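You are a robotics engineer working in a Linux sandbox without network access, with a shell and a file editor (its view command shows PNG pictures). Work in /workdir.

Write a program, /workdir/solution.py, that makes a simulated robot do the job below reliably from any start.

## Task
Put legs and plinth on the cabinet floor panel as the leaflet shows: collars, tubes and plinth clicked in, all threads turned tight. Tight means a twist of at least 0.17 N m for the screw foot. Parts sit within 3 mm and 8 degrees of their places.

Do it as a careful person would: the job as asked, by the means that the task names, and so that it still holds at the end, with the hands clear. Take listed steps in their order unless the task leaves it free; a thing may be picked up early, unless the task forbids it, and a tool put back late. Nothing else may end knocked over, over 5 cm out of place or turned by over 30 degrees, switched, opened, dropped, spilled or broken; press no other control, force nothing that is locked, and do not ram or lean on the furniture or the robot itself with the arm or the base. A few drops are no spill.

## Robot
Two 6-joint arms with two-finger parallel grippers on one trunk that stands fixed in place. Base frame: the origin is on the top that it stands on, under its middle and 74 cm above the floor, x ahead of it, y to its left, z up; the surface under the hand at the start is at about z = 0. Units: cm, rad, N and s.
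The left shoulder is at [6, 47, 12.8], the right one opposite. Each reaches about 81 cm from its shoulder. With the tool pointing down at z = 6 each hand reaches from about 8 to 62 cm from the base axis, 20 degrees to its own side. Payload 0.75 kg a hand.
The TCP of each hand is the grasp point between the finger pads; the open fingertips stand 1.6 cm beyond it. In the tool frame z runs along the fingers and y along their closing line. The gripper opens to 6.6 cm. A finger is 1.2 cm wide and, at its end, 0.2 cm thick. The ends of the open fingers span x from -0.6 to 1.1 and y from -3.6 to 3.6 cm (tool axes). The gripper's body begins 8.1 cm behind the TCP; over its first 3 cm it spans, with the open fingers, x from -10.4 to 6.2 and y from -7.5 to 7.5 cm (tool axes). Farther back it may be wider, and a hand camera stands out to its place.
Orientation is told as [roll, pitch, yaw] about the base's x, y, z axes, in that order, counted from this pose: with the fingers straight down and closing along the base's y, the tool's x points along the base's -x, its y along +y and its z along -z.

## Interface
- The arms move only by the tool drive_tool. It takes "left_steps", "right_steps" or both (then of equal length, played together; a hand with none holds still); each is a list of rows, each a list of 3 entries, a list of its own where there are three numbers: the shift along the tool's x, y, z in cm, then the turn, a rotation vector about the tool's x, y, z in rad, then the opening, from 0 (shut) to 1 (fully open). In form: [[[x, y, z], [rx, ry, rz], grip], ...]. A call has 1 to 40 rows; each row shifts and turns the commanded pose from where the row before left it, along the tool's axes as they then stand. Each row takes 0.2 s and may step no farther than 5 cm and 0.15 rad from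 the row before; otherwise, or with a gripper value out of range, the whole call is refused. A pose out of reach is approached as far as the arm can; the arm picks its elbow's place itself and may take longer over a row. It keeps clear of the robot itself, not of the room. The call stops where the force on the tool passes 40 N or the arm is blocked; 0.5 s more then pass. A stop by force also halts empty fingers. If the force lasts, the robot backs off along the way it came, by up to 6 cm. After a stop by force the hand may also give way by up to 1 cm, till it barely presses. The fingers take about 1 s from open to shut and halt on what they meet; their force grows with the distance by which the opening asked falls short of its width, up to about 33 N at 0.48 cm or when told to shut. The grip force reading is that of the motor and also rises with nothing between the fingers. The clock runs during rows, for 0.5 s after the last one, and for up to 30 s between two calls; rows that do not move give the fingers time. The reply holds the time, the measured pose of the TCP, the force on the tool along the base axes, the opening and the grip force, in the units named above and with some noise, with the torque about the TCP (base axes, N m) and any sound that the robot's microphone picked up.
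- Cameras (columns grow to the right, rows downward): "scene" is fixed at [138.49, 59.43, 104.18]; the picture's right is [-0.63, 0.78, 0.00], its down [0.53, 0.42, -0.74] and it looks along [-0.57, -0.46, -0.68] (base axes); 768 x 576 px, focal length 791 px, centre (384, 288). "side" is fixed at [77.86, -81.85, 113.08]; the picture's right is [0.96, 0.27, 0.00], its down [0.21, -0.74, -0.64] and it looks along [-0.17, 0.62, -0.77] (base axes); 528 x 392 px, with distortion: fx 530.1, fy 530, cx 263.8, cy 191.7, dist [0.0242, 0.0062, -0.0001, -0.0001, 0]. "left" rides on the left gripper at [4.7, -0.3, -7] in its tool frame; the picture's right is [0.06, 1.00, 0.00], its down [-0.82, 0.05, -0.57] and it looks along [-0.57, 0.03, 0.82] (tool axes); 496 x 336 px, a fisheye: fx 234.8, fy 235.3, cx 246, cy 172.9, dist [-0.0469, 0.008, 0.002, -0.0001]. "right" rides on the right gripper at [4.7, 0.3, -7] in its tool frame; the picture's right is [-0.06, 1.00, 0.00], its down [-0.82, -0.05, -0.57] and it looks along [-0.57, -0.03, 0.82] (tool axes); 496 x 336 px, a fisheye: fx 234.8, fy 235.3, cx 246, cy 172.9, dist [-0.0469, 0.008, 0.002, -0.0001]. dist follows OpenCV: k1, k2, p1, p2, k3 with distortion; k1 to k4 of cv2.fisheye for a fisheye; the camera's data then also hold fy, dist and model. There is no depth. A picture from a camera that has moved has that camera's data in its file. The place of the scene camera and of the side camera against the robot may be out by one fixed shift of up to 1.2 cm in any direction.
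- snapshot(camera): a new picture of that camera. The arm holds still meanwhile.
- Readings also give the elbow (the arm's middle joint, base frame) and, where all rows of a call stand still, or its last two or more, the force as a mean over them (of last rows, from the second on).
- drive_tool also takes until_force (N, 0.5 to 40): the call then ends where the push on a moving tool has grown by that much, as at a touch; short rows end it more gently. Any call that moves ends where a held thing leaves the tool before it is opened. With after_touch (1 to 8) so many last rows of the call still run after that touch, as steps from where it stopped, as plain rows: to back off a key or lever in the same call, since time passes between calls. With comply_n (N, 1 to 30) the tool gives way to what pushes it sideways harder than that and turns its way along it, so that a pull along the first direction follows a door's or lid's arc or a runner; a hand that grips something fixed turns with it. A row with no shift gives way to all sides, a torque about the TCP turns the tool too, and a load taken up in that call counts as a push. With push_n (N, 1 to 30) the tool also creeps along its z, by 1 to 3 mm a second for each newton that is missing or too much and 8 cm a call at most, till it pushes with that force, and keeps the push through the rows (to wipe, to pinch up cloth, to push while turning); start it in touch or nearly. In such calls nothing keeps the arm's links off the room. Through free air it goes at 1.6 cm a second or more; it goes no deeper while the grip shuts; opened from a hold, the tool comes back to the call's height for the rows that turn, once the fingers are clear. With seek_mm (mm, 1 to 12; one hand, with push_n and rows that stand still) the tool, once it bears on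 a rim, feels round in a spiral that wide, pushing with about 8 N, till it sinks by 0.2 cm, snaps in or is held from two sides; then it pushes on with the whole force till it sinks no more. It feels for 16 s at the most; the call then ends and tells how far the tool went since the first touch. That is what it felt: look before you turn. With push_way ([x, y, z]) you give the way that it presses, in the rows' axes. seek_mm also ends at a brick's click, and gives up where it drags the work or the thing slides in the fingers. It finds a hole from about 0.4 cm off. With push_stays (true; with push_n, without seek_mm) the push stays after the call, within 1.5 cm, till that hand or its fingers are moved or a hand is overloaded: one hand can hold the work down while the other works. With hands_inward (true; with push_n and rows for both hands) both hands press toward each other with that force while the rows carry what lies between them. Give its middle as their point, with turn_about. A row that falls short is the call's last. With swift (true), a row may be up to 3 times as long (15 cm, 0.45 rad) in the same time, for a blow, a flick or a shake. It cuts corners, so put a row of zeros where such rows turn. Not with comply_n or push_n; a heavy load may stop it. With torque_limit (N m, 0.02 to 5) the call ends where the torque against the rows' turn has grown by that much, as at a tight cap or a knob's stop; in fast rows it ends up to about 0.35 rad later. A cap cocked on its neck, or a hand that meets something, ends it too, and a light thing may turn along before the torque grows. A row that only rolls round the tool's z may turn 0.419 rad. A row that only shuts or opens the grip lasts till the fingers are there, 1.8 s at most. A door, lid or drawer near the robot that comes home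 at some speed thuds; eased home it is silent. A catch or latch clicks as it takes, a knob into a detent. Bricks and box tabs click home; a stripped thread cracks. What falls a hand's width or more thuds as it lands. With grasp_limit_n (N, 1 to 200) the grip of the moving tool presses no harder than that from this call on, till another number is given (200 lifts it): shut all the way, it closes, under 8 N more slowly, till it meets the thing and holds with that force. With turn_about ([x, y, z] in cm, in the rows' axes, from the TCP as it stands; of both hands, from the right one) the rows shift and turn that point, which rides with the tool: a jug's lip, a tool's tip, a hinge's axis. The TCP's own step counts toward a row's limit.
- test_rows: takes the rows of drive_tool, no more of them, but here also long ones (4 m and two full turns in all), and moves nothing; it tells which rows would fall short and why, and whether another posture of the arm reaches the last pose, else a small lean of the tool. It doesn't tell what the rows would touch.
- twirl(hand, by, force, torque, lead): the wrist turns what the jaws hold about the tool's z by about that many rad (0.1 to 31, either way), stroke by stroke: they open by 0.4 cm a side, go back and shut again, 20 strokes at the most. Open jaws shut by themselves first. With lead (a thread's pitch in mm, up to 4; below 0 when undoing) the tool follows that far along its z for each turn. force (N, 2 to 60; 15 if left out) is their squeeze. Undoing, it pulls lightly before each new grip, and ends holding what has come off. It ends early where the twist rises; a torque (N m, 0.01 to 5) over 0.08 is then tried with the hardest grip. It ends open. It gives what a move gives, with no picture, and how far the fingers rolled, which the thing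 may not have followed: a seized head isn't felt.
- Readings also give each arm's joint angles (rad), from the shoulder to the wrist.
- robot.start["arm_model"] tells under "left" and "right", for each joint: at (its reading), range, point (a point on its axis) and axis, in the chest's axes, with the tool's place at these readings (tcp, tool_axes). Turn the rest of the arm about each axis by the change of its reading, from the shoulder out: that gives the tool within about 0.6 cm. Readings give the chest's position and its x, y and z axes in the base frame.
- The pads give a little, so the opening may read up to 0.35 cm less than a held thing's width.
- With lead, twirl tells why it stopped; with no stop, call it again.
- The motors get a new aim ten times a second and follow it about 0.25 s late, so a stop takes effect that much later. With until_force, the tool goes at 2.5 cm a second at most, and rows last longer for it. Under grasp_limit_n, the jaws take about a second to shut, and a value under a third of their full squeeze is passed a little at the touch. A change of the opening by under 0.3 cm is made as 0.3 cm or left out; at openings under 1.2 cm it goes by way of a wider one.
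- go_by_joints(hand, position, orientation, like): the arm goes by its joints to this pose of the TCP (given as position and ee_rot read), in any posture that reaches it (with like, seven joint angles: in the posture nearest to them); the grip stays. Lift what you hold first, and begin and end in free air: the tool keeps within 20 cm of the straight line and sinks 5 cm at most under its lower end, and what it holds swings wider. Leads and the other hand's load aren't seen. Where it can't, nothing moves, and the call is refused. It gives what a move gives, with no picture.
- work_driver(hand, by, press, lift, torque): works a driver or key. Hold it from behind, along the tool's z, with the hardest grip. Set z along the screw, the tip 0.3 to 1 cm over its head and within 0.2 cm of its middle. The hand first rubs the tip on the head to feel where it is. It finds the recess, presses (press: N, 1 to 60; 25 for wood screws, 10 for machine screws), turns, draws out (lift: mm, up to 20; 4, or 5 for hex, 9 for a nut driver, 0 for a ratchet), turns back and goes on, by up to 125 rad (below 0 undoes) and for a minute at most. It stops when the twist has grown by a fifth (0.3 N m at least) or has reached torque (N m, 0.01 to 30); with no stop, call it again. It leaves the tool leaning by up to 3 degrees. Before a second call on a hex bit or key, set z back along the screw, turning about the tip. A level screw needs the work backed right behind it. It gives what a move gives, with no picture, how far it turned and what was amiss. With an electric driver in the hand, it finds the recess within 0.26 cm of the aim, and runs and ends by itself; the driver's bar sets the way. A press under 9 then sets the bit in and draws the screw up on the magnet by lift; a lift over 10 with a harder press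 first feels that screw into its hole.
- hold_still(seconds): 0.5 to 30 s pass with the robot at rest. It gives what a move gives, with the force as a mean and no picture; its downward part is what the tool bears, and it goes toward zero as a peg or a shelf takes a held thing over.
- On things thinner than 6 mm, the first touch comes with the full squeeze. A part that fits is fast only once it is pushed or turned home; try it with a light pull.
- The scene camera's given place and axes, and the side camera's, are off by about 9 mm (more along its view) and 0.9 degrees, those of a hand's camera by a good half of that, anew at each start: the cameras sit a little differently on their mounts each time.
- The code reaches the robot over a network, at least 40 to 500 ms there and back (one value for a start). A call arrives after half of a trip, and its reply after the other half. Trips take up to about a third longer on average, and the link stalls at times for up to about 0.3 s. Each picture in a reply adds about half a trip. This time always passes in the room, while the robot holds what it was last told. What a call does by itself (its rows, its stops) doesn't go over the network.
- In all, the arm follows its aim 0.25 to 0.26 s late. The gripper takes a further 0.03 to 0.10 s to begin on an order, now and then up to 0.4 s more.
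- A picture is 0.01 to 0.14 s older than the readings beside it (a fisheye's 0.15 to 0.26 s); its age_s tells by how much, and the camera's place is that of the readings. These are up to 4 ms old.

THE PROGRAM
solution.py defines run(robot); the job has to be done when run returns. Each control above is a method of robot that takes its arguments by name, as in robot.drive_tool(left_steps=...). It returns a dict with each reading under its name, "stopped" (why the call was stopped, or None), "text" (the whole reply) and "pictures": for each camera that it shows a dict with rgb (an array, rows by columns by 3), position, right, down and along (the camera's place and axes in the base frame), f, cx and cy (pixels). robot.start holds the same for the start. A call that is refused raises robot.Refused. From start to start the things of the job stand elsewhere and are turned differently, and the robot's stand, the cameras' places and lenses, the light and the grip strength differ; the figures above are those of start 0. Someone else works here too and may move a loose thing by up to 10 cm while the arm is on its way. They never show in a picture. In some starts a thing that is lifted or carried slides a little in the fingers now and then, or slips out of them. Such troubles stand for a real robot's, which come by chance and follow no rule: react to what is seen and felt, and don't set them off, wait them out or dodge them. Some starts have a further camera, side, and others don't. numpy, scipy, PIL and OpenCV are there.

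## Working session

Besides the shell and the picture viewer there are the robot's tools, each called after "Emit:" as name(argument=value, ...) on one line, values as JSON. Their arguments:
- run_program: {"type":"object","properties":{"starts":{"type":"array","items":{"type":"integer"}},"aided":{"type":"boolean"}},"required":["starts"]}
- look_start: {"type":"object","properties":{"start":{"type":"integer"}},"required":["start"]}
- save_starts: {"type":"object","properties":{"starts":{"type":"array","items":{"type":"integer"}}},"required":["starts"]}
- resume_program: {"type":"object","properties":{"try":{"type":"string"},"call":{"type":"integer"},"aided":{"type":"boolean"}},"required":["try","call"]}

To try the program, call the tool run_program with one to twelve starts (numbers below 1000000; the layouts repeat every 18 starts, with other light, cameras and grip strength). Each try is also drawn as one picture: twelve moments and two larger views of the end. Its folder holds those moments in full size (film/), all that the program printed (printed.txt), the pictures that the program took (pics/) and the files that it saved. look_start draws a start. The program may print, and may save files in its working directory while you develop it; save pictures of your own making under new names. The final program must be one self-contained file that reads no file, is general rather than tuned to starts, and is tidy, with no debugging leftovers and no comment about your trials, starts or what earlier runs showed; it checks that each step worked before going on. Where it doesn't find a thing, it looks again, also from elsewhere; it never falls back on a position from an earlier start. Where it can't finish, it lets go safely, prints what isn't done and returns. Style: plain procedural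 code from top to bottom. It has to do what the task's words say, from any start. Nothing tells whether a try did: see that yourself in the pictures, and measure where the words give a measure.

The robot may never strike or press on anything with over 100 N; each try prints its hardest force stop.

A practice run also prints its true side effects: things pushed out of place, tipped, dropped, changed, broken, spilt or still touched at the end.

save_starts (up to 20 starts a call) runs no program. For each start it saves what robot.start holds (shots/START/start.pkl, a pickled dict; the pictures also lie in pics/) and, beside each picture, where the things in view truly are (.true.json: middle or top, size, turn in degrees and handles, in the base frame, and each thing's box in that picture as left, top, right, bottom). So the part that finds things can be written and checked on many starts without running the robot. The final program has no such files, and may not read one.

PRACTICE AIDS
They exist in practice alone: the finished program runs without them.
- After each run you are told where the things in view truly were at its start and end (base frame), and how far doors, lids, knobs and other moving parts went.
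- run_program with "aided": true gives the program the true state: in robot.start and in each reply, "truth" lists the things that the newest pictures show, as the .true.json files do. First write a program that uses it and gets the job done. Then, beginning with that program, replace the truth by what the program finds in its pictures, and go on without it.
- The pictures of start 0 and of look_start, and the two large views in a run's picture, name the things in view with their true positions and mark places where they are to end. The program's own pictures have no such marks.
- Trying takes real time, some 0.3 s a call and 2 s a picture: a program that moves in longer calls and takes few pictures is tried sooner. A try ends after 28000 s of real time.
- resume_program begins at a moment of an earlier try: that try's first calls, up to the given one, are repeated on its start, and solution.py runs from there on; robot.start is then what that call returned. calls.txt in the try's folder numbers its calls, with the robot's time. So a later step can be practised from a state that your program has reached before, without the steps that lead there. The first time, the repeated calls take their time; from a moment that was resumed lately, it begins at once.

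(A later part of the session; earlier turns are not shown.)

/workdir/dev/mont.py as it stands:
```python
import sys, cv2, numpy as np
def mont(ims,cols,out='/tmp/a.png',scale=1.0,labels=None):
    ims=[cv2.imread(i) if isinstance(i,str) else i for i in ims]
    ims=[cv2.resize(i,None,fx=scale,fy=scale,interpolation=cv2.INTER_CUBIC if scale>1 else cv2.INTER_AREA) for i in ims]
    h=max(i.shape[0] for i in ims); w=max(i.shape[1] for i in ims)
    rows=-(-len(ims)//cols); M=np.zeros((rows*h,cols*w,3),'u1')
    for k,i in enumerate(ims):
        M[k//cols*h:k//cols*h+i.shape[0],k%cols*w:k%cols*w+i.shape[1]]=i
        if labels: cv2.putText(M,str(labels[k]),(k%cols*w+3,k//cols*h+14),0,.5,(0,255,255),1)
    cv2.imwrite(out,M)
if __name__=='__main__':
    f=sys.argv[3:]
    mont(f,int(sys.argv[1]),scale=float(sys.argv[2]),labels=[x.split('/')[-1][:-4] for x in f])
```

Emit:
run_program(starts=[12,5,3,7], aided=true)

```text
start 12: the program ran to its end; ended at 40 s after 18 calls; force stops 0; side effects: leg seat3 is still touched; picture: runs/017_start12/film.png
truly, at the start (base frame, cm): plinth clip middle [63.5, 31.7, 1.7], turned 90.0 degrees; plinth clip middle [63.5, 40.7, 1.7], turned 90.0 degrees; leg collar middle [66.7, -20.5, 2.6], turned 90.0 degrees; leg tube middle [66.7, -29.5, 5.0], turned 90.0 degrees; screw foot middle [52.5, 31.7, 3.0], turned 90.0 degrees; leg collar middle [58.9, -29.5, 2.6], turned 90.0 degrees; leg tube middle [58.9, -20.5, 5.0], turned 90.0 degrees; screw foot middle [43.8, 31.7, 3.0], turned 90.0 degrees; leg collar middle [51.1, -20.5, 2.6], turned 90.0 degrees; leg tube middle [51.1, -29.5, 5.0], turned 90.0 degrees; screw foot middle [52.5, 40.7, 3.0], turned 90.0 degrees; leg collar middle [43.3, -29.5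, 2.6], turned 90.0 degrees; leg tube middle [43.3, -20.5, 5.0], turned 90.0 degrees; screw foot middle [43.8, 40.7, 3.0], turned 90.0 degrees; plinth middle [42.9, 5.5, 5.5], turned 90.0 degrees; leg leaflet middle [22.9, 2.3, 13.3], turned 89.0 degrees
truly, at the end (base frame, cm): plinth clip middle [63.5, 31.7, 1.7], turned 90.0 degrees; plinth clip middle [63.5, 40.7, 1.7], turned 90.0 degrees; leg collar middle [66.7, -20.5, 2.6], turned 90.0 degrees; leg tube middle [66.7, -29.5, 5.0], turned 90.0 degrees; screw foot middle [52.5, 31.7, 3.0], turned 90.0 degrees; leg collar middle [58.9, -29.5, 2.6], turned 90.0 degrees; leg tube middle [58.9, -20.5, 5.0], turned 90.0 degrees; screw foot middle [43.8, 31.7, 3.0], turned 90.0 degrees; leg collar middle [51.1, -20.5, 2.6], turned 90.0 degrees; leg tube middle [51.1, -29.5, 5.0], turned 90.0 degrees; screw foot middle [52.5, 40.7, 3.0], turned 90.0 degrees; leg collar middle [43.3, -29.5, 2.6], turned 90.0 degrees; leg tube middle [43.3, -20.5, 5.0], turned 90.0 degrees; screw foot middle [43.8, 40.7, 3.0], turned 90.0 degrees; plinth middle [42.9, 5.5, 5.5], turned 90.0 degrees; leg leaflet middle [22.9, 2.3, 13.3], turned 89.0 degrees
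  look #1 t=4.7 seen [453. 395.] change [ 0.31  0.66 -0.03] [ 1.4  1.  -1.6]
  look #2 t=9.1 seen [537. 468.] change [-0.01 -0.06  0.06] [0.1 0.2 0.1]
  look #3 t=16.1 seen [501. 426.] change [ 0.01  0.21 -0.1 ] [-0.2  2.  -3.6]
  look #4 t=20.2 seen [476. 442.] change [ 0.02 -0.13  0.1 ] [-0.2 -0.1 -0.1]
CHECKPOINT before_collar3 t 25.0
CARRY t=23.7 right collar [ 43.3 -29.5   0.9] -> [55.7  0.5  2.7] {'cost': 0.24, 'tilt': 0.7, 'from': 0.39, 'to': 0.79}
  look #5 t=34.0 seen [496. 407.] change [-0.   -0.08 -0.12] [ 0.1 -0.  -0. ]
  look #6 t=38.8 seen [332. 220.] change [-0.03  0.04 -0.13] [ 0. -0.  0.]
SETBACK a collar is not where it was seen
   TRUTH plinth clip [63.5, 31.7, 1.7] yaw 90.0 tilt 0
   TRUTH plinth clip [63.5, 40.7, 1.7] yaw 90.0 tilt 0
   TRUTH leg collar [66.7, -20.5, 2.6] yaw 90.0 tilt 0
   TRUTH leg tube [66.7, -29.5, 5.0] yaw 90.0 tilt 0
   TRUTH screw foot [52.5, 31.7, 3.0] yaw 90.0 tilt 0
   TRUTH leg collar [58.9, -29.5, 2.6] yaw 90.0 tilt 0
   TRUTH leg tube [58.9, -20.5, 5.0] yaw 90.0 tilt 0
   TRUTH screw foot [43.8, 31.7, 3.0] yaw 90.0 tilt 0
   TRUTH leg collar [51.1, -20.5, 2.6] yaw 90.0 tilt 0
   TRUTH leg tube [51.1, -29.5, 5.0] yaw 90.0 tilt 0
   TRUTH screw foot [52.5, 40.7, 3.0] yaw 90.0 tilt 0
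   TRUTH leg collar [43.3, -29.5, 2.6] yaw 90.0 tilt 0
   TRUTH leg tube [43.3, -20.5, 5.0] yaw 90.0 tilt 0
   TRUTH screw foot [43.8, 40.7, 3.0] yaw 90.0 tilt 0
   TRUTH plinth [42.9, 5.5, 5.5] yaw 90.0 tilt 0
   TRUTH leg leaflet [22.9, 2.3, 13.3] yaw 89.0 tilt 0

start 5: the program ran to its end; ended at 235 s after 114 calls; force stops 0; side effects: leg seat1 is still touched; picture: runs/017_start5/film.png
truly, at the start (base frame, cm): plinth clip middle [63.5, 31.7, 1.7], turned 90.0 degrees; plinth clip middle [63.5, 40.7, 1.7], turned 90.0 degrees; leg collar middle [66.7, -20.5, 2.6], turned 90.0 degrees; leg tube middle [66.7, -29.5, 5.0], turned 90.0 degrees; screw foot middle [52.5, 31.7, 3.0], turned 90.0 degrees; leg collar middle [58.9, -29.5, 2.6], turned 90.0 degrees; leg tube middle [58.9, -20.5, 5.0], turned 90.0 degrees; screw foot middle [43.8, 31.7, 3.0], turned 90.0 degrees; leg collar middle [51.1, -20.5, 2.6], turned 90.0 degrees; leg tube middle [51.1, -29.5, 5.0], turned 90.0 degrees; screw foot middle [52.5, 40.7, 3.0], turned 90.0 degrees; leg collar middle [43.3, -29.5, 2.6], turned 90.0 degrees; leg tube middle [43.3, -20.5, 5.0], turned 90.0 degrees; screw foot middle [43.8, 40.7, 3.0], turned 90.0 degrees; plinth middle [42.9, 5.5, 5.5], turned 90.0 degrees; leg leaflet middle [17.6, 2.4, 13.3], turned 88.0 degrees
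truly, at the end (base frame, cm): plinth clip middle [63.5, 31.7, 1.7], turned 90.0 degrees; plinth clip middle [63.5, 40.7, 1.7], turned 90.0 degrees; leg collar middle [66.7, -20.5, 2.6], turned 90.0 degrees; leg tube middle [66.7, -29.5, 5.0], turned 90.0 degrees; screw foot middle [52.5, 31.7, 3.0], turned 90.0 degrees; leg collar middle [55.3, 0.6, 4.4], turned 124.0 degrees; leg tube middle [58.9, -20.5, 5.0], turned 90.0 degrees; screw foot middle [43.8, 31.7, 3.0], turned 90.0 degrees; leg collar middle [51.1, -20.5, 2.6], turned 90.0 degrees; leg tube middle [42.5, -31.4, 5.0], turned 90.0 degrees; screw foot middle [52.5, 40.7, 3.0], turned 90.0 degrees; leg collar middle [65.1, 19.0, 3.4], turned 132.0 degrees; leg tube middle [43.3, -20.5, 5.0], turned 90.0 degrees; screw foot middle [43.8, 40.7, 3.0], turned 90.0 degrees; plinth middle [42.9, 5.5, 5.5], turned 90.0 degrees; cabinet floor panel middle [59.1, 5.5, 1.8], turned 90.0 degrees
  -31.25   0.9 ] {'cost': 0.03, 'tilt': 0.2, 'from': 0.39, 'to': 0.39}
  look #19 t=173.1 seen [528. 478.] change [ 0.03 -0.03  0.01] [-0.   0.1 -0.1]
  look #20 t=176.4 seen [444. 372.] change [ 0.   -0.01 -0.04] [0. 0. 0.]
    trim [-0.01  0.03 -0.02] [-0.3 -0.2  0. ]
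  took tube 3.26 [74.93 64.46] [ 1.55 -0.01  7.04]
  look #21 t=183.0 seen [237. 214.] change [-0.03 -0.01 -0.  ] [-0.  -0.1  0. ]
  refit #22 t=183.0 seen [52. 24.] change [-0.03 -0.    0.11] [ 0.1 -0.1  0. ]
    trim [ 0.24  0.04 -0.  ] [ 0.5 -1.1 -0.1]
  landed tube [-0.18 -0.06  0.1  -0.01  0.02  0.  ]
CARRY t=191.7 right collar [ 58.92 -29.56   0.9 ] -> [55.69  0.56  2.7 ] {'cost': 0.28, 'tilt': 0.7, 'from': 0.26, 'to': 0.79}
  look #23 t=199.4 seen [406. 354.] change [ 0.01 -0.    0.01] [-0.  0.  0.]
  look #24 t=202.6 seen [281. 212.] change [ 0.04  0.   -0.  ] [ 0. -0. -0.]
    trim [-0.08  0.04 -0.1 ] [-0.1  0.2  0.1]
  took collar 4.03 [80.46 57.75] [2.12 0.02 2.78]
  look #25 t=211.4 seen [245. 209.] change [-0.01  0.03  0.01] [ 0.1 -0.   0. ]
  refit #26 t=211.4 seen [70. 56.] change [0.09 0.05 0.03] [ 0.1 -0.3 -0. ]
    trim [ 0.16 -0.08 -0.  ] [ 0.4 -0.6 -0.1]
  landed collar [-0.09  0.14 -0.03 -0.    0.01  0.  ]
CARRY t=219.8 left collar [55.6   0.75  2.7 ] -> [55.63 19.02  1.7 ] {'cost': 0.24, 'tilt': 0.7, 'from': 4.97, 'to': 5.76}
  look #27 t=229.1 seen [452. 319.] change [0.01 0.02 0.02] [-0.  0.  0.]
  look #28 t=232.3 seen [270. 189.] change [-0.01 -0.    0.  ] [-0. -0.  0.]
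    trim [0.17 0.05 0.15] [-0.1 -0.2  0. ]
  took collar 5.37 [80.11 55.11] [1.78 0.09 2.61]
SETBACK the left hand has no proper hold of a collar
   TRUTH plinth clip [63.5, 31.7, 1.7] yaw 90.0 tilt 0
   TRUTH plinth clip [63.5, 40.7, 1.7] yaw 90.0 tilt 0
   TRUTH leg collar [66.7, -20.5, 2.6] yaw 90.0 tilt 0
   TRUTH leg tube [66.7, -29.5, 5.0] yaw 90.0 tilt 0
   TRUTH screw foot [52.5, 31.7, 3.0] yaw 90.0 tilt 0
   TRUTH leg collar [55.3, 0.6, 4.4] yaw 124.0 tilt 0
   TRUTH leg tube [58.9, -20.5, 5.0] yaw 90.0 tilt 0
   TRUTH screw foot [43.8, 31.7, 3.0] yaw 90.0 tilt 0
   TRUTH leg collar [51.1, -20.5, 2.6] yaw 90.0 tilt 0
   TRUTH leg tube [42.5, -31.4, 5.0] yaw 90.0 tilt 0
   TRUTH screw foot [52.5, 40.7, 3.0] yaw 90.0 tilt 0
   TRUTH leg collar [65.1, 19.0, 3.4] yaw 132.0 tilt 0
   TRUTH leg tube [43.3, -20.5, 5.0] yaw 90.0 tilt 0
   TRUTH screw foot [43.8, 40.7, 3.0] yaw 90.0 tilt 0
   TRUTH plinth [42.9, 5.5, 5.5] yaw 90.0 tilt 0
   TRUTH cabinet floor panel [59.1, 5.5, 1.8] yaw 90.0 tilt 0

start 3: the program ran to its end; ended at 560 s after 340 calls; force stops 5, the hardest at 40 N; side effects: leg seat2 is still touched; picture: runs/017_start3/film.png
truly, at the start (base frame, cm): plinth clip middle [63.5, 31.7, 1.7], turned 90.0 degrees; plinth clip middle [63.5, 40.7, 1.7], turned 90.0 degrees; leg collar middle [66.7, -20.5, 2.6], turned 90.0 degrees; leg tube middle [66.7, -29.5, 5.0], turned 90.0 degrees; screw foot middle [52.5, 31.7, 3.0], turned 90.0 degrees; leg collar middle [58.9, -29.5, 2.6], turned 90.0 degrees; leg tube middle [58.9, -20.5, 5.0], turned 90.0 degrees; screw foot middle [43.8, 31.7, 3.0], turned 90.0 degrees; leg collar middle [51.1, -20.5, 2.6], turned 90.0 degrees; leg tube middle [51.1, -29.5, 5.0], turned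 90.0 degrees; screw foot middle [52.5, 40.7, 3.0], turned 90.0 degrees; leg collar middle [43.3, -29.5, 2.6], turned 90.0 degrees; leg tube middle [43.3, -20.5, 5.0], turned 90.0 degrees; screw foot middle [43.8, 40.7, 3.0], turned 90.0 degrees; plinth middle [42.9, 5.5, 5.5], turned 90.0 degrees; leg leaflet middle [20.8, 3.4, 13.3], turned 79.0 degrees
truly, at the end (base frame, cm): plinth clip middle [63.5, 31.7, 1.7], turned 90.0 degrees; plinth clip middle [63.5, 40.7, 1.7], turned 90.0 degrees; leg collar middle [62.6, -12.2, 3.9], turned 127.0 degrees; leg tube middle [66.7, -29.5, 5.0], turned 90.0 degrees; screw foot middle [52.5, 31.7, 3.0], turned 90.0 degrees; leg collar middle [53.9, 15.1, 3.7], turned 139.0 degrees; leg tube middle [60.4, -31.1, 5.0], turned 65.0 degrees; screw foot middle [43.8, 31.7, 3.0], turned 90.0 degrees; leg collar middle [53.1, -11.9, 4.1], turned 22.0 degrees; leg tube middle [42.4, -31.3, 5.0], turned 90.0 degrees; screw foot middle [52.5, 40.7, 3.0], turned 90.0 degrees; leg collar middle [63.4, 14.8, 3.6], turned 148.0 degrees; leg tube middle [43.3, -20.5, 5.0], turned 90.0 degrees; screw foot middle [43.8, 40.7, 3.0], turned 90.0 degrees; plinth middle [42.9, 5.5, 5.5], turned 90.0 degrees; cabinet floor panel middle [56.9, 1.5, 2.2], turned 88.0 degrees
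llar [ 0.04 -0.15 -1.04 -0.    0.01 -0.01]
  drive t 547.6 [ 53.61 -11.57   5.09] F [20.8, 16.0, -4.3] w 4.06 None ['stops so far: 5, the hardest at 40 N']
  lowered [-0.06 -0.02 -0.    0.    0.   -0.  ]
  drive t 549.3 [ 53.58 -11.56   5.04] F [-5.8, -3.9, 4.6] w 4.06 None ['stops so far: 5, the hardest at 40 N']
  press 3 [-0.08 -0.01 -0.05  0.    0.   -0.  ] [-5.42, -3.53, 4.09]
  drive t 550.6 [ 53.58 -11.56   5.03] F [-5.7, -3.7, 7.0] w 4.06 None ['stops so far: 5, the hardest at 40 N']
  press 6 [-0.09 -0.   -0.06  0.    0.   -0.  ] [-6.66, -3.56, 6.51]
  drive t 551.9 [ 53.58 -11.55   5.02] F [-11.5, -8.3, 7.6] w 4.06 None ['stops so far: 5, the hardest at 40 N']
  press 10 [-0.09  0.   -0.07  0.    0.   -0.  ] [-10.5, -6.64, 8.4]
  drive t 553.2 [ 53.58 -11.54   5.  ] F [0.5, -0.5, 16.3] w 4.06 None ['stops so far: 5, the hardest at 40 N']
  press 14 [-0.08  0.01 -0.09  0.    0.   -0.  ] [-2.16, -1.59, 15.77]
  drive t 554.5 [ 53.6  -11.56   4.99] F [-2.6, -2.2, 16.3] w 4.06 None ['stops so far: 5, the hardest at 40 N']
  press 18 [-0.07 -0.01 -0.1   0.    0.01 -0.  ] [-3.68, -2.92, 15.23]
  drive t 555.8 [ 53.59 -11.55   4.97] F [8.3, 3.9, 23.8] w 4.06 None ['stops so far: 5, the hardest at 40 N']
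  press 23 [-0.07 -0.01 -0.12 -0.    0.   -0.  ] [8.79, 5.24, 22.47]
  drive t 557.1 [ 53.58 -11.54   4.95] F [0.8, 0.2, 25.6] w 4.06 None ['stops so far: 5, the hardest at 40 N']
  press 28 [-0.08  0.   -0.14 -0.    0.   -0.  ] [2.89, 1.06, 26.45]
  drive t 559.0 [ 53.1  -11.68   5.72] F [4.0, 3.9, -18.2] w 4.06 None ['stops so far: 5, the hardest at 40 N']
SETBACK a collar does not go into its seat
   TRUTH plinth clip [63.5, 31.7, 1.7] yaw 90.0 tilt 0
   TRUTH plinth clip [63.5, 40.7, 1.7] yaw 90.0 tilt 0
   TRUTH leg collar [62.6, -12.2, 3.9] yaw 127.0 tilt 1
   TRUTH leg tube [66.7, -29.5, 5.0] yaw 90.0 tilt 0
   TRUTH screw foot [52.5, 31.7, 3.0] yaw 90.0 tilt 0
   TRUTH leg collar [53.9, 15.1, 3.7] yaw 139.0 tilt 1
   TRUTH leg tube [60.4, -31.1, 5.0] yaw 65.0 tilt 0
   TRUTH screw foot [43.8, 31.7, 3.0] yaw 90.0 tilt 0
   TRUTH leg collar [53.1, -11.9, 4.1] yaw 22.0 tilt 1
   TRUTH leg tube [42.4, -31.3, 5.0] yaw 90.0 tilt 0
   TRUTH screw foot [52.5, 40.7, 3.0] yaw 90.0 tilt 0
   TRUTH leg collar [63.4, 14.8, 3.6] yaw 148.0 tilt 1
   TRUTH leg tube [43.3, -20.5, 5.0] yaw 90.0 tilt 0
   TRUTH screw foot [43.8, 40.7, 3.0] yaw 90.0 tilt 0
   TRUTH plinth [42.9, 5.5, 5.5] yaw 90.0 tilt 0
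   TRUTH cabinet floor panel [56.9, 1.5, 2.2] yaw 88.0 tilt 1

start 7: the program ran to its end; ended at 37 s after 18 calls; force stops 0; side effects: none; picture: runs/017_start7/film.png
truly, at the start (base frame, cm): plinth clip middle [63.5, 31.7, 1.7], turned 90.0 degrees; plinth clip middle [63.5, 40.7, 1.7], turned 90.0 degrees; leg collar middle [66.7, -20.5, 2.6], turned 90.0 degrees; leg tube middle [66.7, -29.5, 5.0], turned 90.0 degrees; screw foot middle [52.5, 31.7, 3.0], turned 90.0 degrees; leg collar middle [58.9, -29.5, 2.6], turned 90.0 degrees; leg tube middle [58.9, -20.5, 5.0], turned 90.0 degrees; screw foot middle [43.8, 31.7, 3.0], turned 90.0 degrees; leg collar middle [51.1, -20.5, 2.6], turned 90.0 degrees; leg tube middle [51.1, -29.5, 5.0], turned 90.0 degrees; screw foot middle [52.5, 40.7, 3.0], turned 90.0 degrees; leg collar middle [43.3, -29.5, 2.6], turned 90.0 degrees; leg tube middle [43.3, -20.5, 5.0], turned 90.0 degrees; screw foot middle [43.8, 40.7, 3.0], turned 90.0 degrees; plinth middle [42.9, 5.5, 5.5], turned 90.0 degrees; leg leaflet middle [20.1, 9.1, 13.3], turned 94.0 degrees
truly, at the end (base frame, cm): plinth clip middle [63.5, 31.7, 1.7], turned 90.0 degrees; plinth clip middle [63.5, 40.7, 1.7], turned 90.0 degrees; leg collar middle [66.7, -20.5, 2.6], turned 90.0 degrees; leg tube middle [66.7, -29.5, 5.0], turned 90.0 degrees; screw foot middle [52.5, 31.7, 3.0], turned 90.0 degrees; leg collar middle [58.9, -29.5, 2.6], turned 90.0 degrees; leg tube middle [58.9, -20.5, 5.0], turned 90.0 degrees; screw foot middle [43.8, 31.7, 3.0], turned 90.0 degrees; leg collar middle [51.1, -20.5, 2.6], turned 90.0 degrees; leg tube middle [51.1, -29.5, 5.0], turned 90.0 degrees; screw foot middle [52.5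, 40.7, 3.0], turned 90.0 degrees; leg collar middle [46.0, -28.1, 2.6], turned 90.0 degrees; leg tube middle [43.3, -20.5, 5.0], turned 90.0 degrees; screw foot middle [43.8, 40.7, 3.0], turned 90.0 degrees; plinth middle [42.9, 5.5, 5.5], turned 90.0 degrees; leg leaflet middle [20.1, 9.1, 13.3], turned 94.0 degrees
  look #1 t=4.4 seen [415. 323.] change [-0.21 -0.39 -0.11] [ 2.9 -1.4 -0.1]
  look #2 t=8.6 seen [490. 421.] change [0.31 0.15 0.14] [0.8 0.  0.5]
  look #3 t=15.0 seen [570. 477.] change [-0.49  0.8   0.04] [-0.9 -1.5 -1.9]
  look #4 t=18.9 seen [471. 448.] change [ 0.12 -0.11  0.08] [-0.3 -0.1 -0.1]
CHECKPOINT before_collar3 t 23.3
CARRY t=22.2 right collar [ 43.3 -29.5   0.9] -> [55.7  0.5  2.7] {'cost': 0.28, 'tilt': 0.7, 'from': 0.39, 'to': 0.79}
  look #5 t=32.0 seen [488. 398.] change [-0.11 -0.12 -0.01] [ 0.1 -0.  -0.1]
  look #6 t=36.3 seen [359. 192.] change [ 0.04 -0.05 -0.01] [ 0. -0. -0.]
SETBACK a collar is not where it was seen
   TRUTH plinth clip [63.5, 31.7, 1.7] yaw 90.0 tilt 0
   TRUTH plinth clip [63.5, 40.7, 1.7] yaw 90.0 tilt 0
   TRUTH leg collar [66.7, -20.5, 2.6] yaw 90.0 tilt 0
   TRUTH leg tube [66.7, -29.5, 5.0] yaw 90.0 tilt 0
   TRUTH screw foot [52.5, 31.7, 3.0] yaw 90.0 tilt 0
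   TRUTH leg collar [58.9, -29.5, 2.6] yaw 90.0 tilt 0
   TRUTH leg tube [58.9, -20.5, 5.0] yaw 90.0 tilt 0
   TRUTH screw foot [43.8, 31.7, 3.0] yaw 90.0 tilt 0
   TRUTH leg collar [51.1, -20.5, 2.6] yaw 90.0 tilt 0
   TRUTH leg tube [51.1, -29.5, 5.0] yaw 90.0 tilt 0
   TRUTH screw foot [52.5, 40.7, 3.0] yaw 90.0 tilt 0
   TRUTH leg collar [46.0, -28.1, 2.6] yaw 90.0 tilt 0
   TRUTH leg tube [43.3, -20.5, 5.0] yaw 90.0 tilt 0
   TRUTH screw foot [43.8, 40.7, 3.0] yaw 90.0 tilt 0
   TRUTH plinth [42.9, 5.5, 5.5] yaw 90.0 tilt 0
   TRUTH leg leaflet [20.1, 9.1, 13.3] yaw 94.0 tilt 0
```

```bash
cd /workdir; grep -v -e TRUTH -e "trim" runs/017_start3/printed.txt | cut -c1-150 | sed -e "s/'stops so far.*//" | awk 'NR<=150' | grep -v "^  look" | head -120; python3 dev/mont.py 2 0.75 runs/017_start12/ov/005_look.jpg runs/017_start12/ov/006_look.jpg runs/017_start7/ov/005_look.jpg runs/017_start7/ov/006_look.jpg
```

```text
CHECKPOINT before_collar3 t 24.1
CARRY t=22.7 right collar [ 43.3 -29.5   0.9] -> [51.7  0.5  2.7] {'cost': 0.22, 'tilt': 0.5, 'from': 0.39, 'to': 0.92}
  took collar 4.13 [79. 46.] [ 1.32 -0.03  3.11]
  refit #8 t=45.8 seen [66. 62.] change [0.02 0.07 0.04] [ 0.2 -0.2 -0. ]
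  landed collar [-0.05  0.14 -0.02 -0.    0.    0.  ]
CARRY t=54.1 left collar [51.65  0.6   2.7 ] -> [65.22 19.02  1.7 ] {'cost': 0.11, 'tilt': 0.5, 'from': 4.84, 'to': 5.89}
  took collar 4.13 [87. 81.] [ 1.73 -0.04  2.8 ]
  refit #12 t=73.4 seen [66. 63.] change [0.1  0.   0.01] [-0.2 -0.3 -0. ]
CHECKPOINT collar3_0 t 75.2
  landed collar [ 0.02  0.06 -0.85  0.01  0.01  0.  ]
  lowered [ 0.09 -0.02  0.17 -0.   -0.   -0.  ]
  press 3 [ 0.09 -0.01  0.11 -0.   -0.    0.  ] [-5.89, 3.25, 4.87]
  press 6 [ 0.06 -0.    0.09 -0.    0.   -0.  ] [-18.15, 9.26, 5.47]
  press 10 [ 0.09 -0.01  0.05 -0.    0.   -0.  ] [12.62, -5.72, 15.19]
  press 14 [ 0.08 -0.01  0.04 -0.    0.   -0.  ] [4.58, -2.2, 16.1]
  drive t 92.7 [65.39 19.    4.92] F [10.1, -6.0, 20.9] w 4.13 None ['heard: snap']
  press 18 [ 0.07  0.01 -0.06  0.    0.   -0.  ] [7.88, -3.61, 19.99]
CHECKPOINT before_collar2 t 98.2
CARRY t=97.0 right tube [ 51.21 -29.48   0.9 ] -> [ 42.7  -31.25   0.9 ] {'cost': 0.03, 'tilt': 0.2, 'from': 0.39, 'to': 0.39}
  took tube 3.24 [73.54 68.7 ] [1.75 0.05 7.14]
  refit #16 t=138.3 seen [51. 27.] change [-0.04  0.03  0.12] [ 0.5 -0.3  0. ]
  landed tube [-0.21  0.06  0.11 -0.01  0.01 -0.  ]
CARRY t=146.5 right collar [ 58.89 -29.54   0.9 ] -> [51.74  0.56  2.7 ] {'cost': 0.25, 'tilt': 0.5, 'from': 0.26, 'to': 0.92}
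  took collar 4.06 [79. 65.] [1.58 0.14 3.12]
  refit #20 t=165.7 seen [68. 67.] change [ 0.1  -0.07 -0.32] [ 0.3  0.2 -0. ]
  landed collar [-0.13  0.27 -0.   -0.    0.01  0.  ]
CARRY t=173.8 left collar [51.74  0.9   2.7 ] -> [55.73 19.03  1.7 ] {'cost': 0.1, 'tilt': 0.5, 'from': 4.71, 'to': 5.76}
  took collar 4.13 [84. 73.] [1.58 0.15 2.9 ]
  refit #24 t=192.9 seen [60. 59.] change [ 0.42 -0.42  0.03] [-0.2 -0.4 -0. ]
CHECKPOINT collar2_0 t 194.9
  landed collar [-0.18  0.1  -0.05  0.    0.02 -0.  ]
  refit #26 t=204.5 seen [58. 55.] change [ 0.01 -0.01 -0.  ] [-0.1 -0.  -0. ]
  landed collar [ 0.03  0.03 -0.45  0.    0.01  0.  ]
  lowered [0.03 0.03 0.3  0.   0.   0.  ]
  press 3 [0.06 0.01 0.15 0.   0.   0.  ] [1.29, -0.73, 5.5]
  press 6 [0.05 0.01 0.13 0.   0.   0.  ] [-3.67, 1.69, 6.77]
  press 10 [0.04 0.02 0.11 0.   0.   0.  ] [-3.91, 2.04, 8.55]
  press 14 [-0.    0.04  0.11  0.01  0.    0.  ] [-2.83, 1.83, 11.6]
  press 18 [-0.01  0.04  0.09  0.01  0.    0.  ] [-0.24, 0.05, 15.57]
  press 23 [-0.02  0.03  0.07  0.    0.    0.  ] [3.7, -2.44, 20.44]
  drive t 224.5 [55.25 19.27  4.93] F [10.3, -8.0, 25.7] w 4.1 None ['heard: snap']
  press 28 [ 0.01 -0.03 -0.05  0.    0.    0.  ] [10.59, -6.42, 24.55]
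CHECKPOINT before_collar1 t 230.4
CARRY t=229.2 right tube [ 58.93 -20.51   0.9 ] -> [ 60.2  -31.25   0.9 ] {'cost': 0.54, 'tilt': 0.3, 'from': 0.52, 'to': 0.26}
  took tube 3.31 [91.44 82.44] [ 2.32 -0.23  6.76]
  refit #30 t=263.6 seen [68. 56.] change [0.07 0.21 0.03] [ 0.1 -1.3 -0. ]
  landed tube [ 0.08  0.1   0.07  0.    0.01 -0.  ]
CARRY t=271.4 right collar [ 66.72 -20.57   0.9 ] -> [65.19 -8.    1.7 ] {'cost': 0.51, 'tilt': 0.8, 'from': 6.15, 'to': 0.52}
  took collar 4.13 [92.63 74.21] [ 2.29 -0.1   2.53]
  refit #34 t=285.7 seen [78. 53.] change [0.05 0.14 0.04] [ 0.4 -0.2  0. ]
CHECKPOINT collar1_0 t 287.6
  landed collar [-0.01  0.   -0.81 -0.01  0.01 -0.01]
  lowered [ 0.16  0.11  0.21  0.   -0.    0.  ]
  press 3 [ 0.18  0.13  0.16  0.   -0.    0.  ] [5.28, 2.73, 9.07]
  press 6 [ 0.14  0.12  0.15  0.   -0.    0.  ] [-11.19, -7.52, 8.48]
  press 10 [ 0.13  0.16  0.13  0.   -0.    0.  ] [6.0, 3.57, 14.41]
  press 14 [ 0.14  0.17  0.11  0.   -0.    0.  ] [11.92, 8.0, 18.69]
  press 18 [0.06 0.12 0.07 0.   0.   0.  ] [-8.75, -5.97, 18.94]
  press 23 [ 0.03  0.12  0.05 -0.    0.    0.  ] [4.49, 3.74, 23.84]
  drive t 304.3 [64.96 -8.1   5.09] F [-14.7, -9.6, -3.0] w 4.13 stopped in row 3 (right hand): the force on the tool passed its limit at 40 N (the re
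  press 28 [ 0.04  0.05  0.03  0.    0.   -0.  ] [22.89, 14.74, 29.71]
  drive t 305.4 [64.9  -8.15  5.12] F [1.4, -0.4, -7.7] w 4.13 None [
  drive t 306.7 [64.97 -8.12  5.28] F [-1.7, -3.7, -6.0] w 6.04 None [
  drive t 308.6 [65.21 -7.93 11.34] F [-1.5, -2.1, -8.4] w 6.04 None [
CHECKPOINT before_collar0 t 309.8
CARRY t=308.6 right collar [ 51.12 -20.5    0.9 ] -> [55.69 -8.01  1.7 ] {'cost': 1.92, 'tilt': 0.7, 'from': 1.7, 'to': 0.65}
  drive t 315.9 [ 50.99 -20.9   10.19] F [-8.2, -1.4, 1.4] w 6.04 None [
  drive t 318.9 [ 51.43 -20.86   4.43] F [4.2, 1.0, 5.5] w 6.04 None [
  drive t 320.9 [ 51.02 -20.78   4.25] F [11.6, 3.9, -1.5] w 6.04 None [
  drive t 322.7 [ 50.93 -20.77   4.23] F [4.8, 1.9, -0.2] w 4.13 None [
  took collar 4.13 [90.13 67.13] [ 1.98 -0.23  2.68]
  drive t 324.4 [ 51.12 -20.81   8.29] F [-2.5, 0.1, -8.5] w 4.13 None [
  drive t 329.7 [55.38 -7.88  9.23] F [-10.0, -7.1, 1.5] w 4.13 None [
  refit #38 t=329.7 seen [59. 41.] change [-0.04  0.22  0.06] [ 0.2 -0.1 -0. ]
CHECKPOINT collar0_0 t 331.9
  drive t 333.4 [55.13 -8.    6.9 ] F [4.0, 3.6, 5.4] w 4.13 None [
  drive t 334.5 [55.5  -8.19  7.04] F [-3.2, -3.7, -1.7] w 4.13 None [
  drive t 335.6 [55.48 -8.05  7.14] F [-4.7, -3.6, -1.6] w 4.13 None [
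  drive t 337.7 [55.4  -8.07  5.41] F [-2.7, -2.0, 2.6] w 4.13 None [
  landed collar [-0.02  0.08 -0.55  0.    0.01 -0.01]
  drive t 338.8 [55.4  -8.12  5.18] F [5.3, 4.2, 4.4] w 4.13 None [
  lowered [-0.01  0.02  0.22  0.    0.   -0.  ]
  drive t 340.1 [55.41 -8.13  5.15] F [-8.0, -3.2, 5.5] w 4.13 None [
  press 3 [ 0.01  0.02  0.19  0.   -0.   -0.  ] [-4.07, -2.24, 5.76]
  drive t 341.4 [55.41 -8.12  5.14] F [2.5, 2.3, 9.4] w 4.13 None [
  press 6 [ 0.    0.03  0.18  0.   -0.   -0.  ] [-1.56, -1.06, 8.92]
  drive t 342.7 [55.4  -8.1   5.12] F [1.3, 1.3, 13.7] w 4.13 None [
  press 10 [-0.01  0.04  0.16  0.   -0.   -0.  ] [-0.01, 0.15, 13.15]
  drive t 344.0 [55.4  -8.11  5.1 ] F [-0.6, -0.9, 16.4] w 4.13 None [
  press 14 [ 0.    0.03  0.14 -0.   -0.   -0.  ] [-1.3, -2.04, 16.15]
  drive t 345.4 [55.34 -8.08  5.05] F [-6.4, -3.7, 17.7] w 4.13 None [
  press 18 [-0.08  0.06  0.08 -0.    0.    0.  ] [-6.9, -4.44, 17.02]
  drive t 346.6 [55.35 -8.08  5.03] F [-2.7, -2.3, 23.1] w 4.13 None [
  press 23 [-0.07  0.06  0.06 -0.    0.    0.  ] [-1.08, -1.7, 22.5]
  drive t 348.0 [55.34 -8.11  4.98] F [12.0, 8.8, 27.9] w 4.13 None [
  press 28 [-0.07  0.02  0.02 -0.01  0.    0.  ] [10.47, 7.61, 26.5]
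  drive t 349.9 [55.01 -8.25  5.46] F [1.4, 1.5, -19.0] w 4.13 None ['heard: snap', 
  drive t 351.2 [55.15 -8.3   5.51] F [5.4, 3.4, -2.3] w 4.13 stopped in row 4 (right hand): the force on the tool passed its limit at 40 N (the readi
  refit #40 t=351.2 seen [62. 42.] change [0.08 0.09 0.02] [ 1.6 -1.3  0. ]
  drive t 353.6 [55.14 -8.37  5.83] F [5.2, 4.8, -20.4] w 4.13 None [
  drive t 354.7 [55.39 -8.44  5.98] F [-4.5, -2.6, -13.7] w 4.13 None [
  drive t 355.8 [55.39 -8.44  5.95] F [14.9, 11.5, -10.5] w 4.13 None [
  drive t 357.9 [55.18 -8.5   5.11] F [-8.0, -5.1, -4.1] w 4.13 None [
  landed collar [-0.2  -0.06 -0.85 -0.    0.02 -0.02]
  drive t 359.1 [55.4  -8.51  5.11] F [3.3, 2.6, -0.1] w 4.13 None [
  lowered [ 0.05 -0.06  0.15 -0.    0.01 -0.01]
  drive t 360.4 [55.4  -8.49  5.02] F [1.1, 0.7, 3.7] w 4.13 None [
  press 3 [ 0.06 -0.02  0.07  0.    0.01 -0.01] [2.64, 1.24, 1.56]
  drive t 361.7 [55.4  -8.49  5.01] F [2.1, -0.1, 3.3] w 4.13 None [
  press 6 [ 0.05 -0.02  0.06  0.    0.01 -0.01] [1.25, -0.09, 2.68]
  drive t 363.0 [55.39 -8.48  5.  ] F [-3.2, -1.4, 3.1] w 4.13 None [
  press 10 [ 0.05 -0.02  0.04  0.    0.01 -0.01] [-2.2, -1.87, 3.17]
  drive t 364.3 [55.39 -8.48  4.99] F [-0.6, -0.1, 7.7] w 4.13 None [
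  press 14 [ 0.05 -0.02  0.03  0.    0.01 -0.01] [0.58, 0.57, 6.97]
  drive t 365.6 [55.38 -8.49  4.98] F [-2.5, -1.9, 8.8] w 4.13 None [
  press 18 [ 0.03 -0.02  0.02  0.    0.01 -0.01] [-0.99, -1.94, 8.51]
  drive t 366.9 [55.37 -8.48  4.96] F [8.4, 6.0, 14.9] w 4.13 None [
  press 23 [ 0.03 -0.01  0.    0.    0.01 -0.01] [8.37, 4.86, 14.41]
  drive t 368.2 [55.37 -8.48  4.94] F [6.0, 3.8, 16.5] w 4.13 None [
  press 28 [ 0.02 -0.03 -0.01 -0.    0.01 -0.01] [6.81, 4.26, 16.52]
```

View /tmp/a.png

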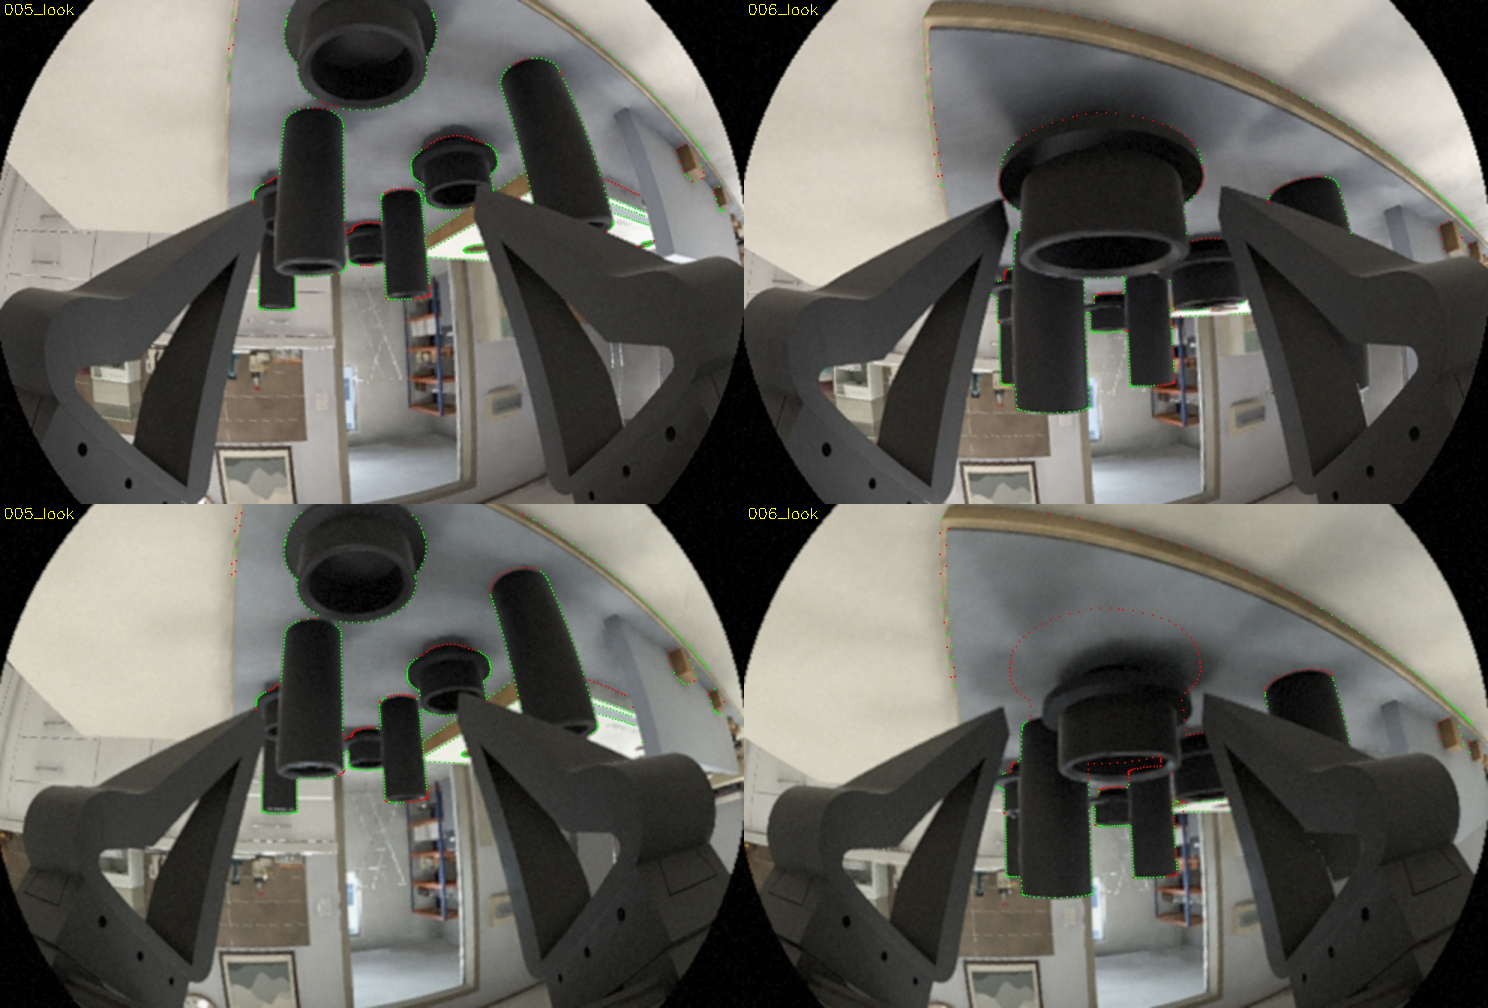

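```bash
cd /workdir; for d in runs/017_*; do echo $d $(stat -c %y $d/printed.txt) $(ls -tr --full-time $d/ov | sed -n '2p;$p' | awk '{print $7}'); done; grep -m2 "stopped in" runs/017_start3/printed.txt | cut -c1-700; grep -A8 "CHECKPOINT collar0_0" runs/017_start3/calls.txt | head; grep -n "t 33[0-9]\|33[0-9]\.[0-9] " runs/017_start3/calls.txt | head -8; head -5 runs/017_start3/calls.txt
```

```text
runs/017_start12 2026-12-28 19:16:27.443687278 +0000 19:15:36.703887745 19:16:25.668406847
runs/017_start3 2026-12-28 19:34:01.011731715 +0000 19:15:36.554802199 19:33:03.331686181
runs/017_start5 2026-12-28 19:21:51.443700943 +0000 19:15:34.304391629 19:21:45.759603364
runs/017_start7 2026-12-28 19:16:25.227687184 +0000 19:15:36.296281614 19:16:23.751865357
  drive t 304.3 [64.96 -8.1   5.09] F [-14.7, -9.6, -3.0] w 4.13 stopped in row 3 (right hand): the force on the tool passed its limit at 40 N (the readings are from after the stop); the commanded pose is now the measured one ['heard: snap', 'stops so far: 1, the hardest at 40 N', 'stopped in row 3 (right hand): the force on the tool passed its limit at 40 N (the readings are from after the stop); the commanded pose is now the measured one']
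  drive t 351.2 [55.15 -8.3   5.51] F [5.4, 3.4, -2.3] w 4.13 stopped in row 4 (right hand): the force on the tool passed its limit at 40 N (the readings are from after the stop); the commanded pose is now the measured one ['stops so far: 2, the hardest at 40 N', 'stopped in row 4 (right hand): the force on the tool passed its limit at 40 N (the readings are from after the stop); the commanded pose is now the measured one']
168:168 330.0 s snapshot
169:169 331.9 s hold_still
170:170 333.4 s drive_tool
171:171 334.5 s drive_tool
172:172 335.6 s drive_tool
173:173 337.7 s drive_tool
174:174 338.8 s drive_tool
1 1.1 s go_by_joints
2 4.5 s drive_tool
3 4.7 s snapshot
4 8.8 s drive_tool
5 9.0 s snapshot
```

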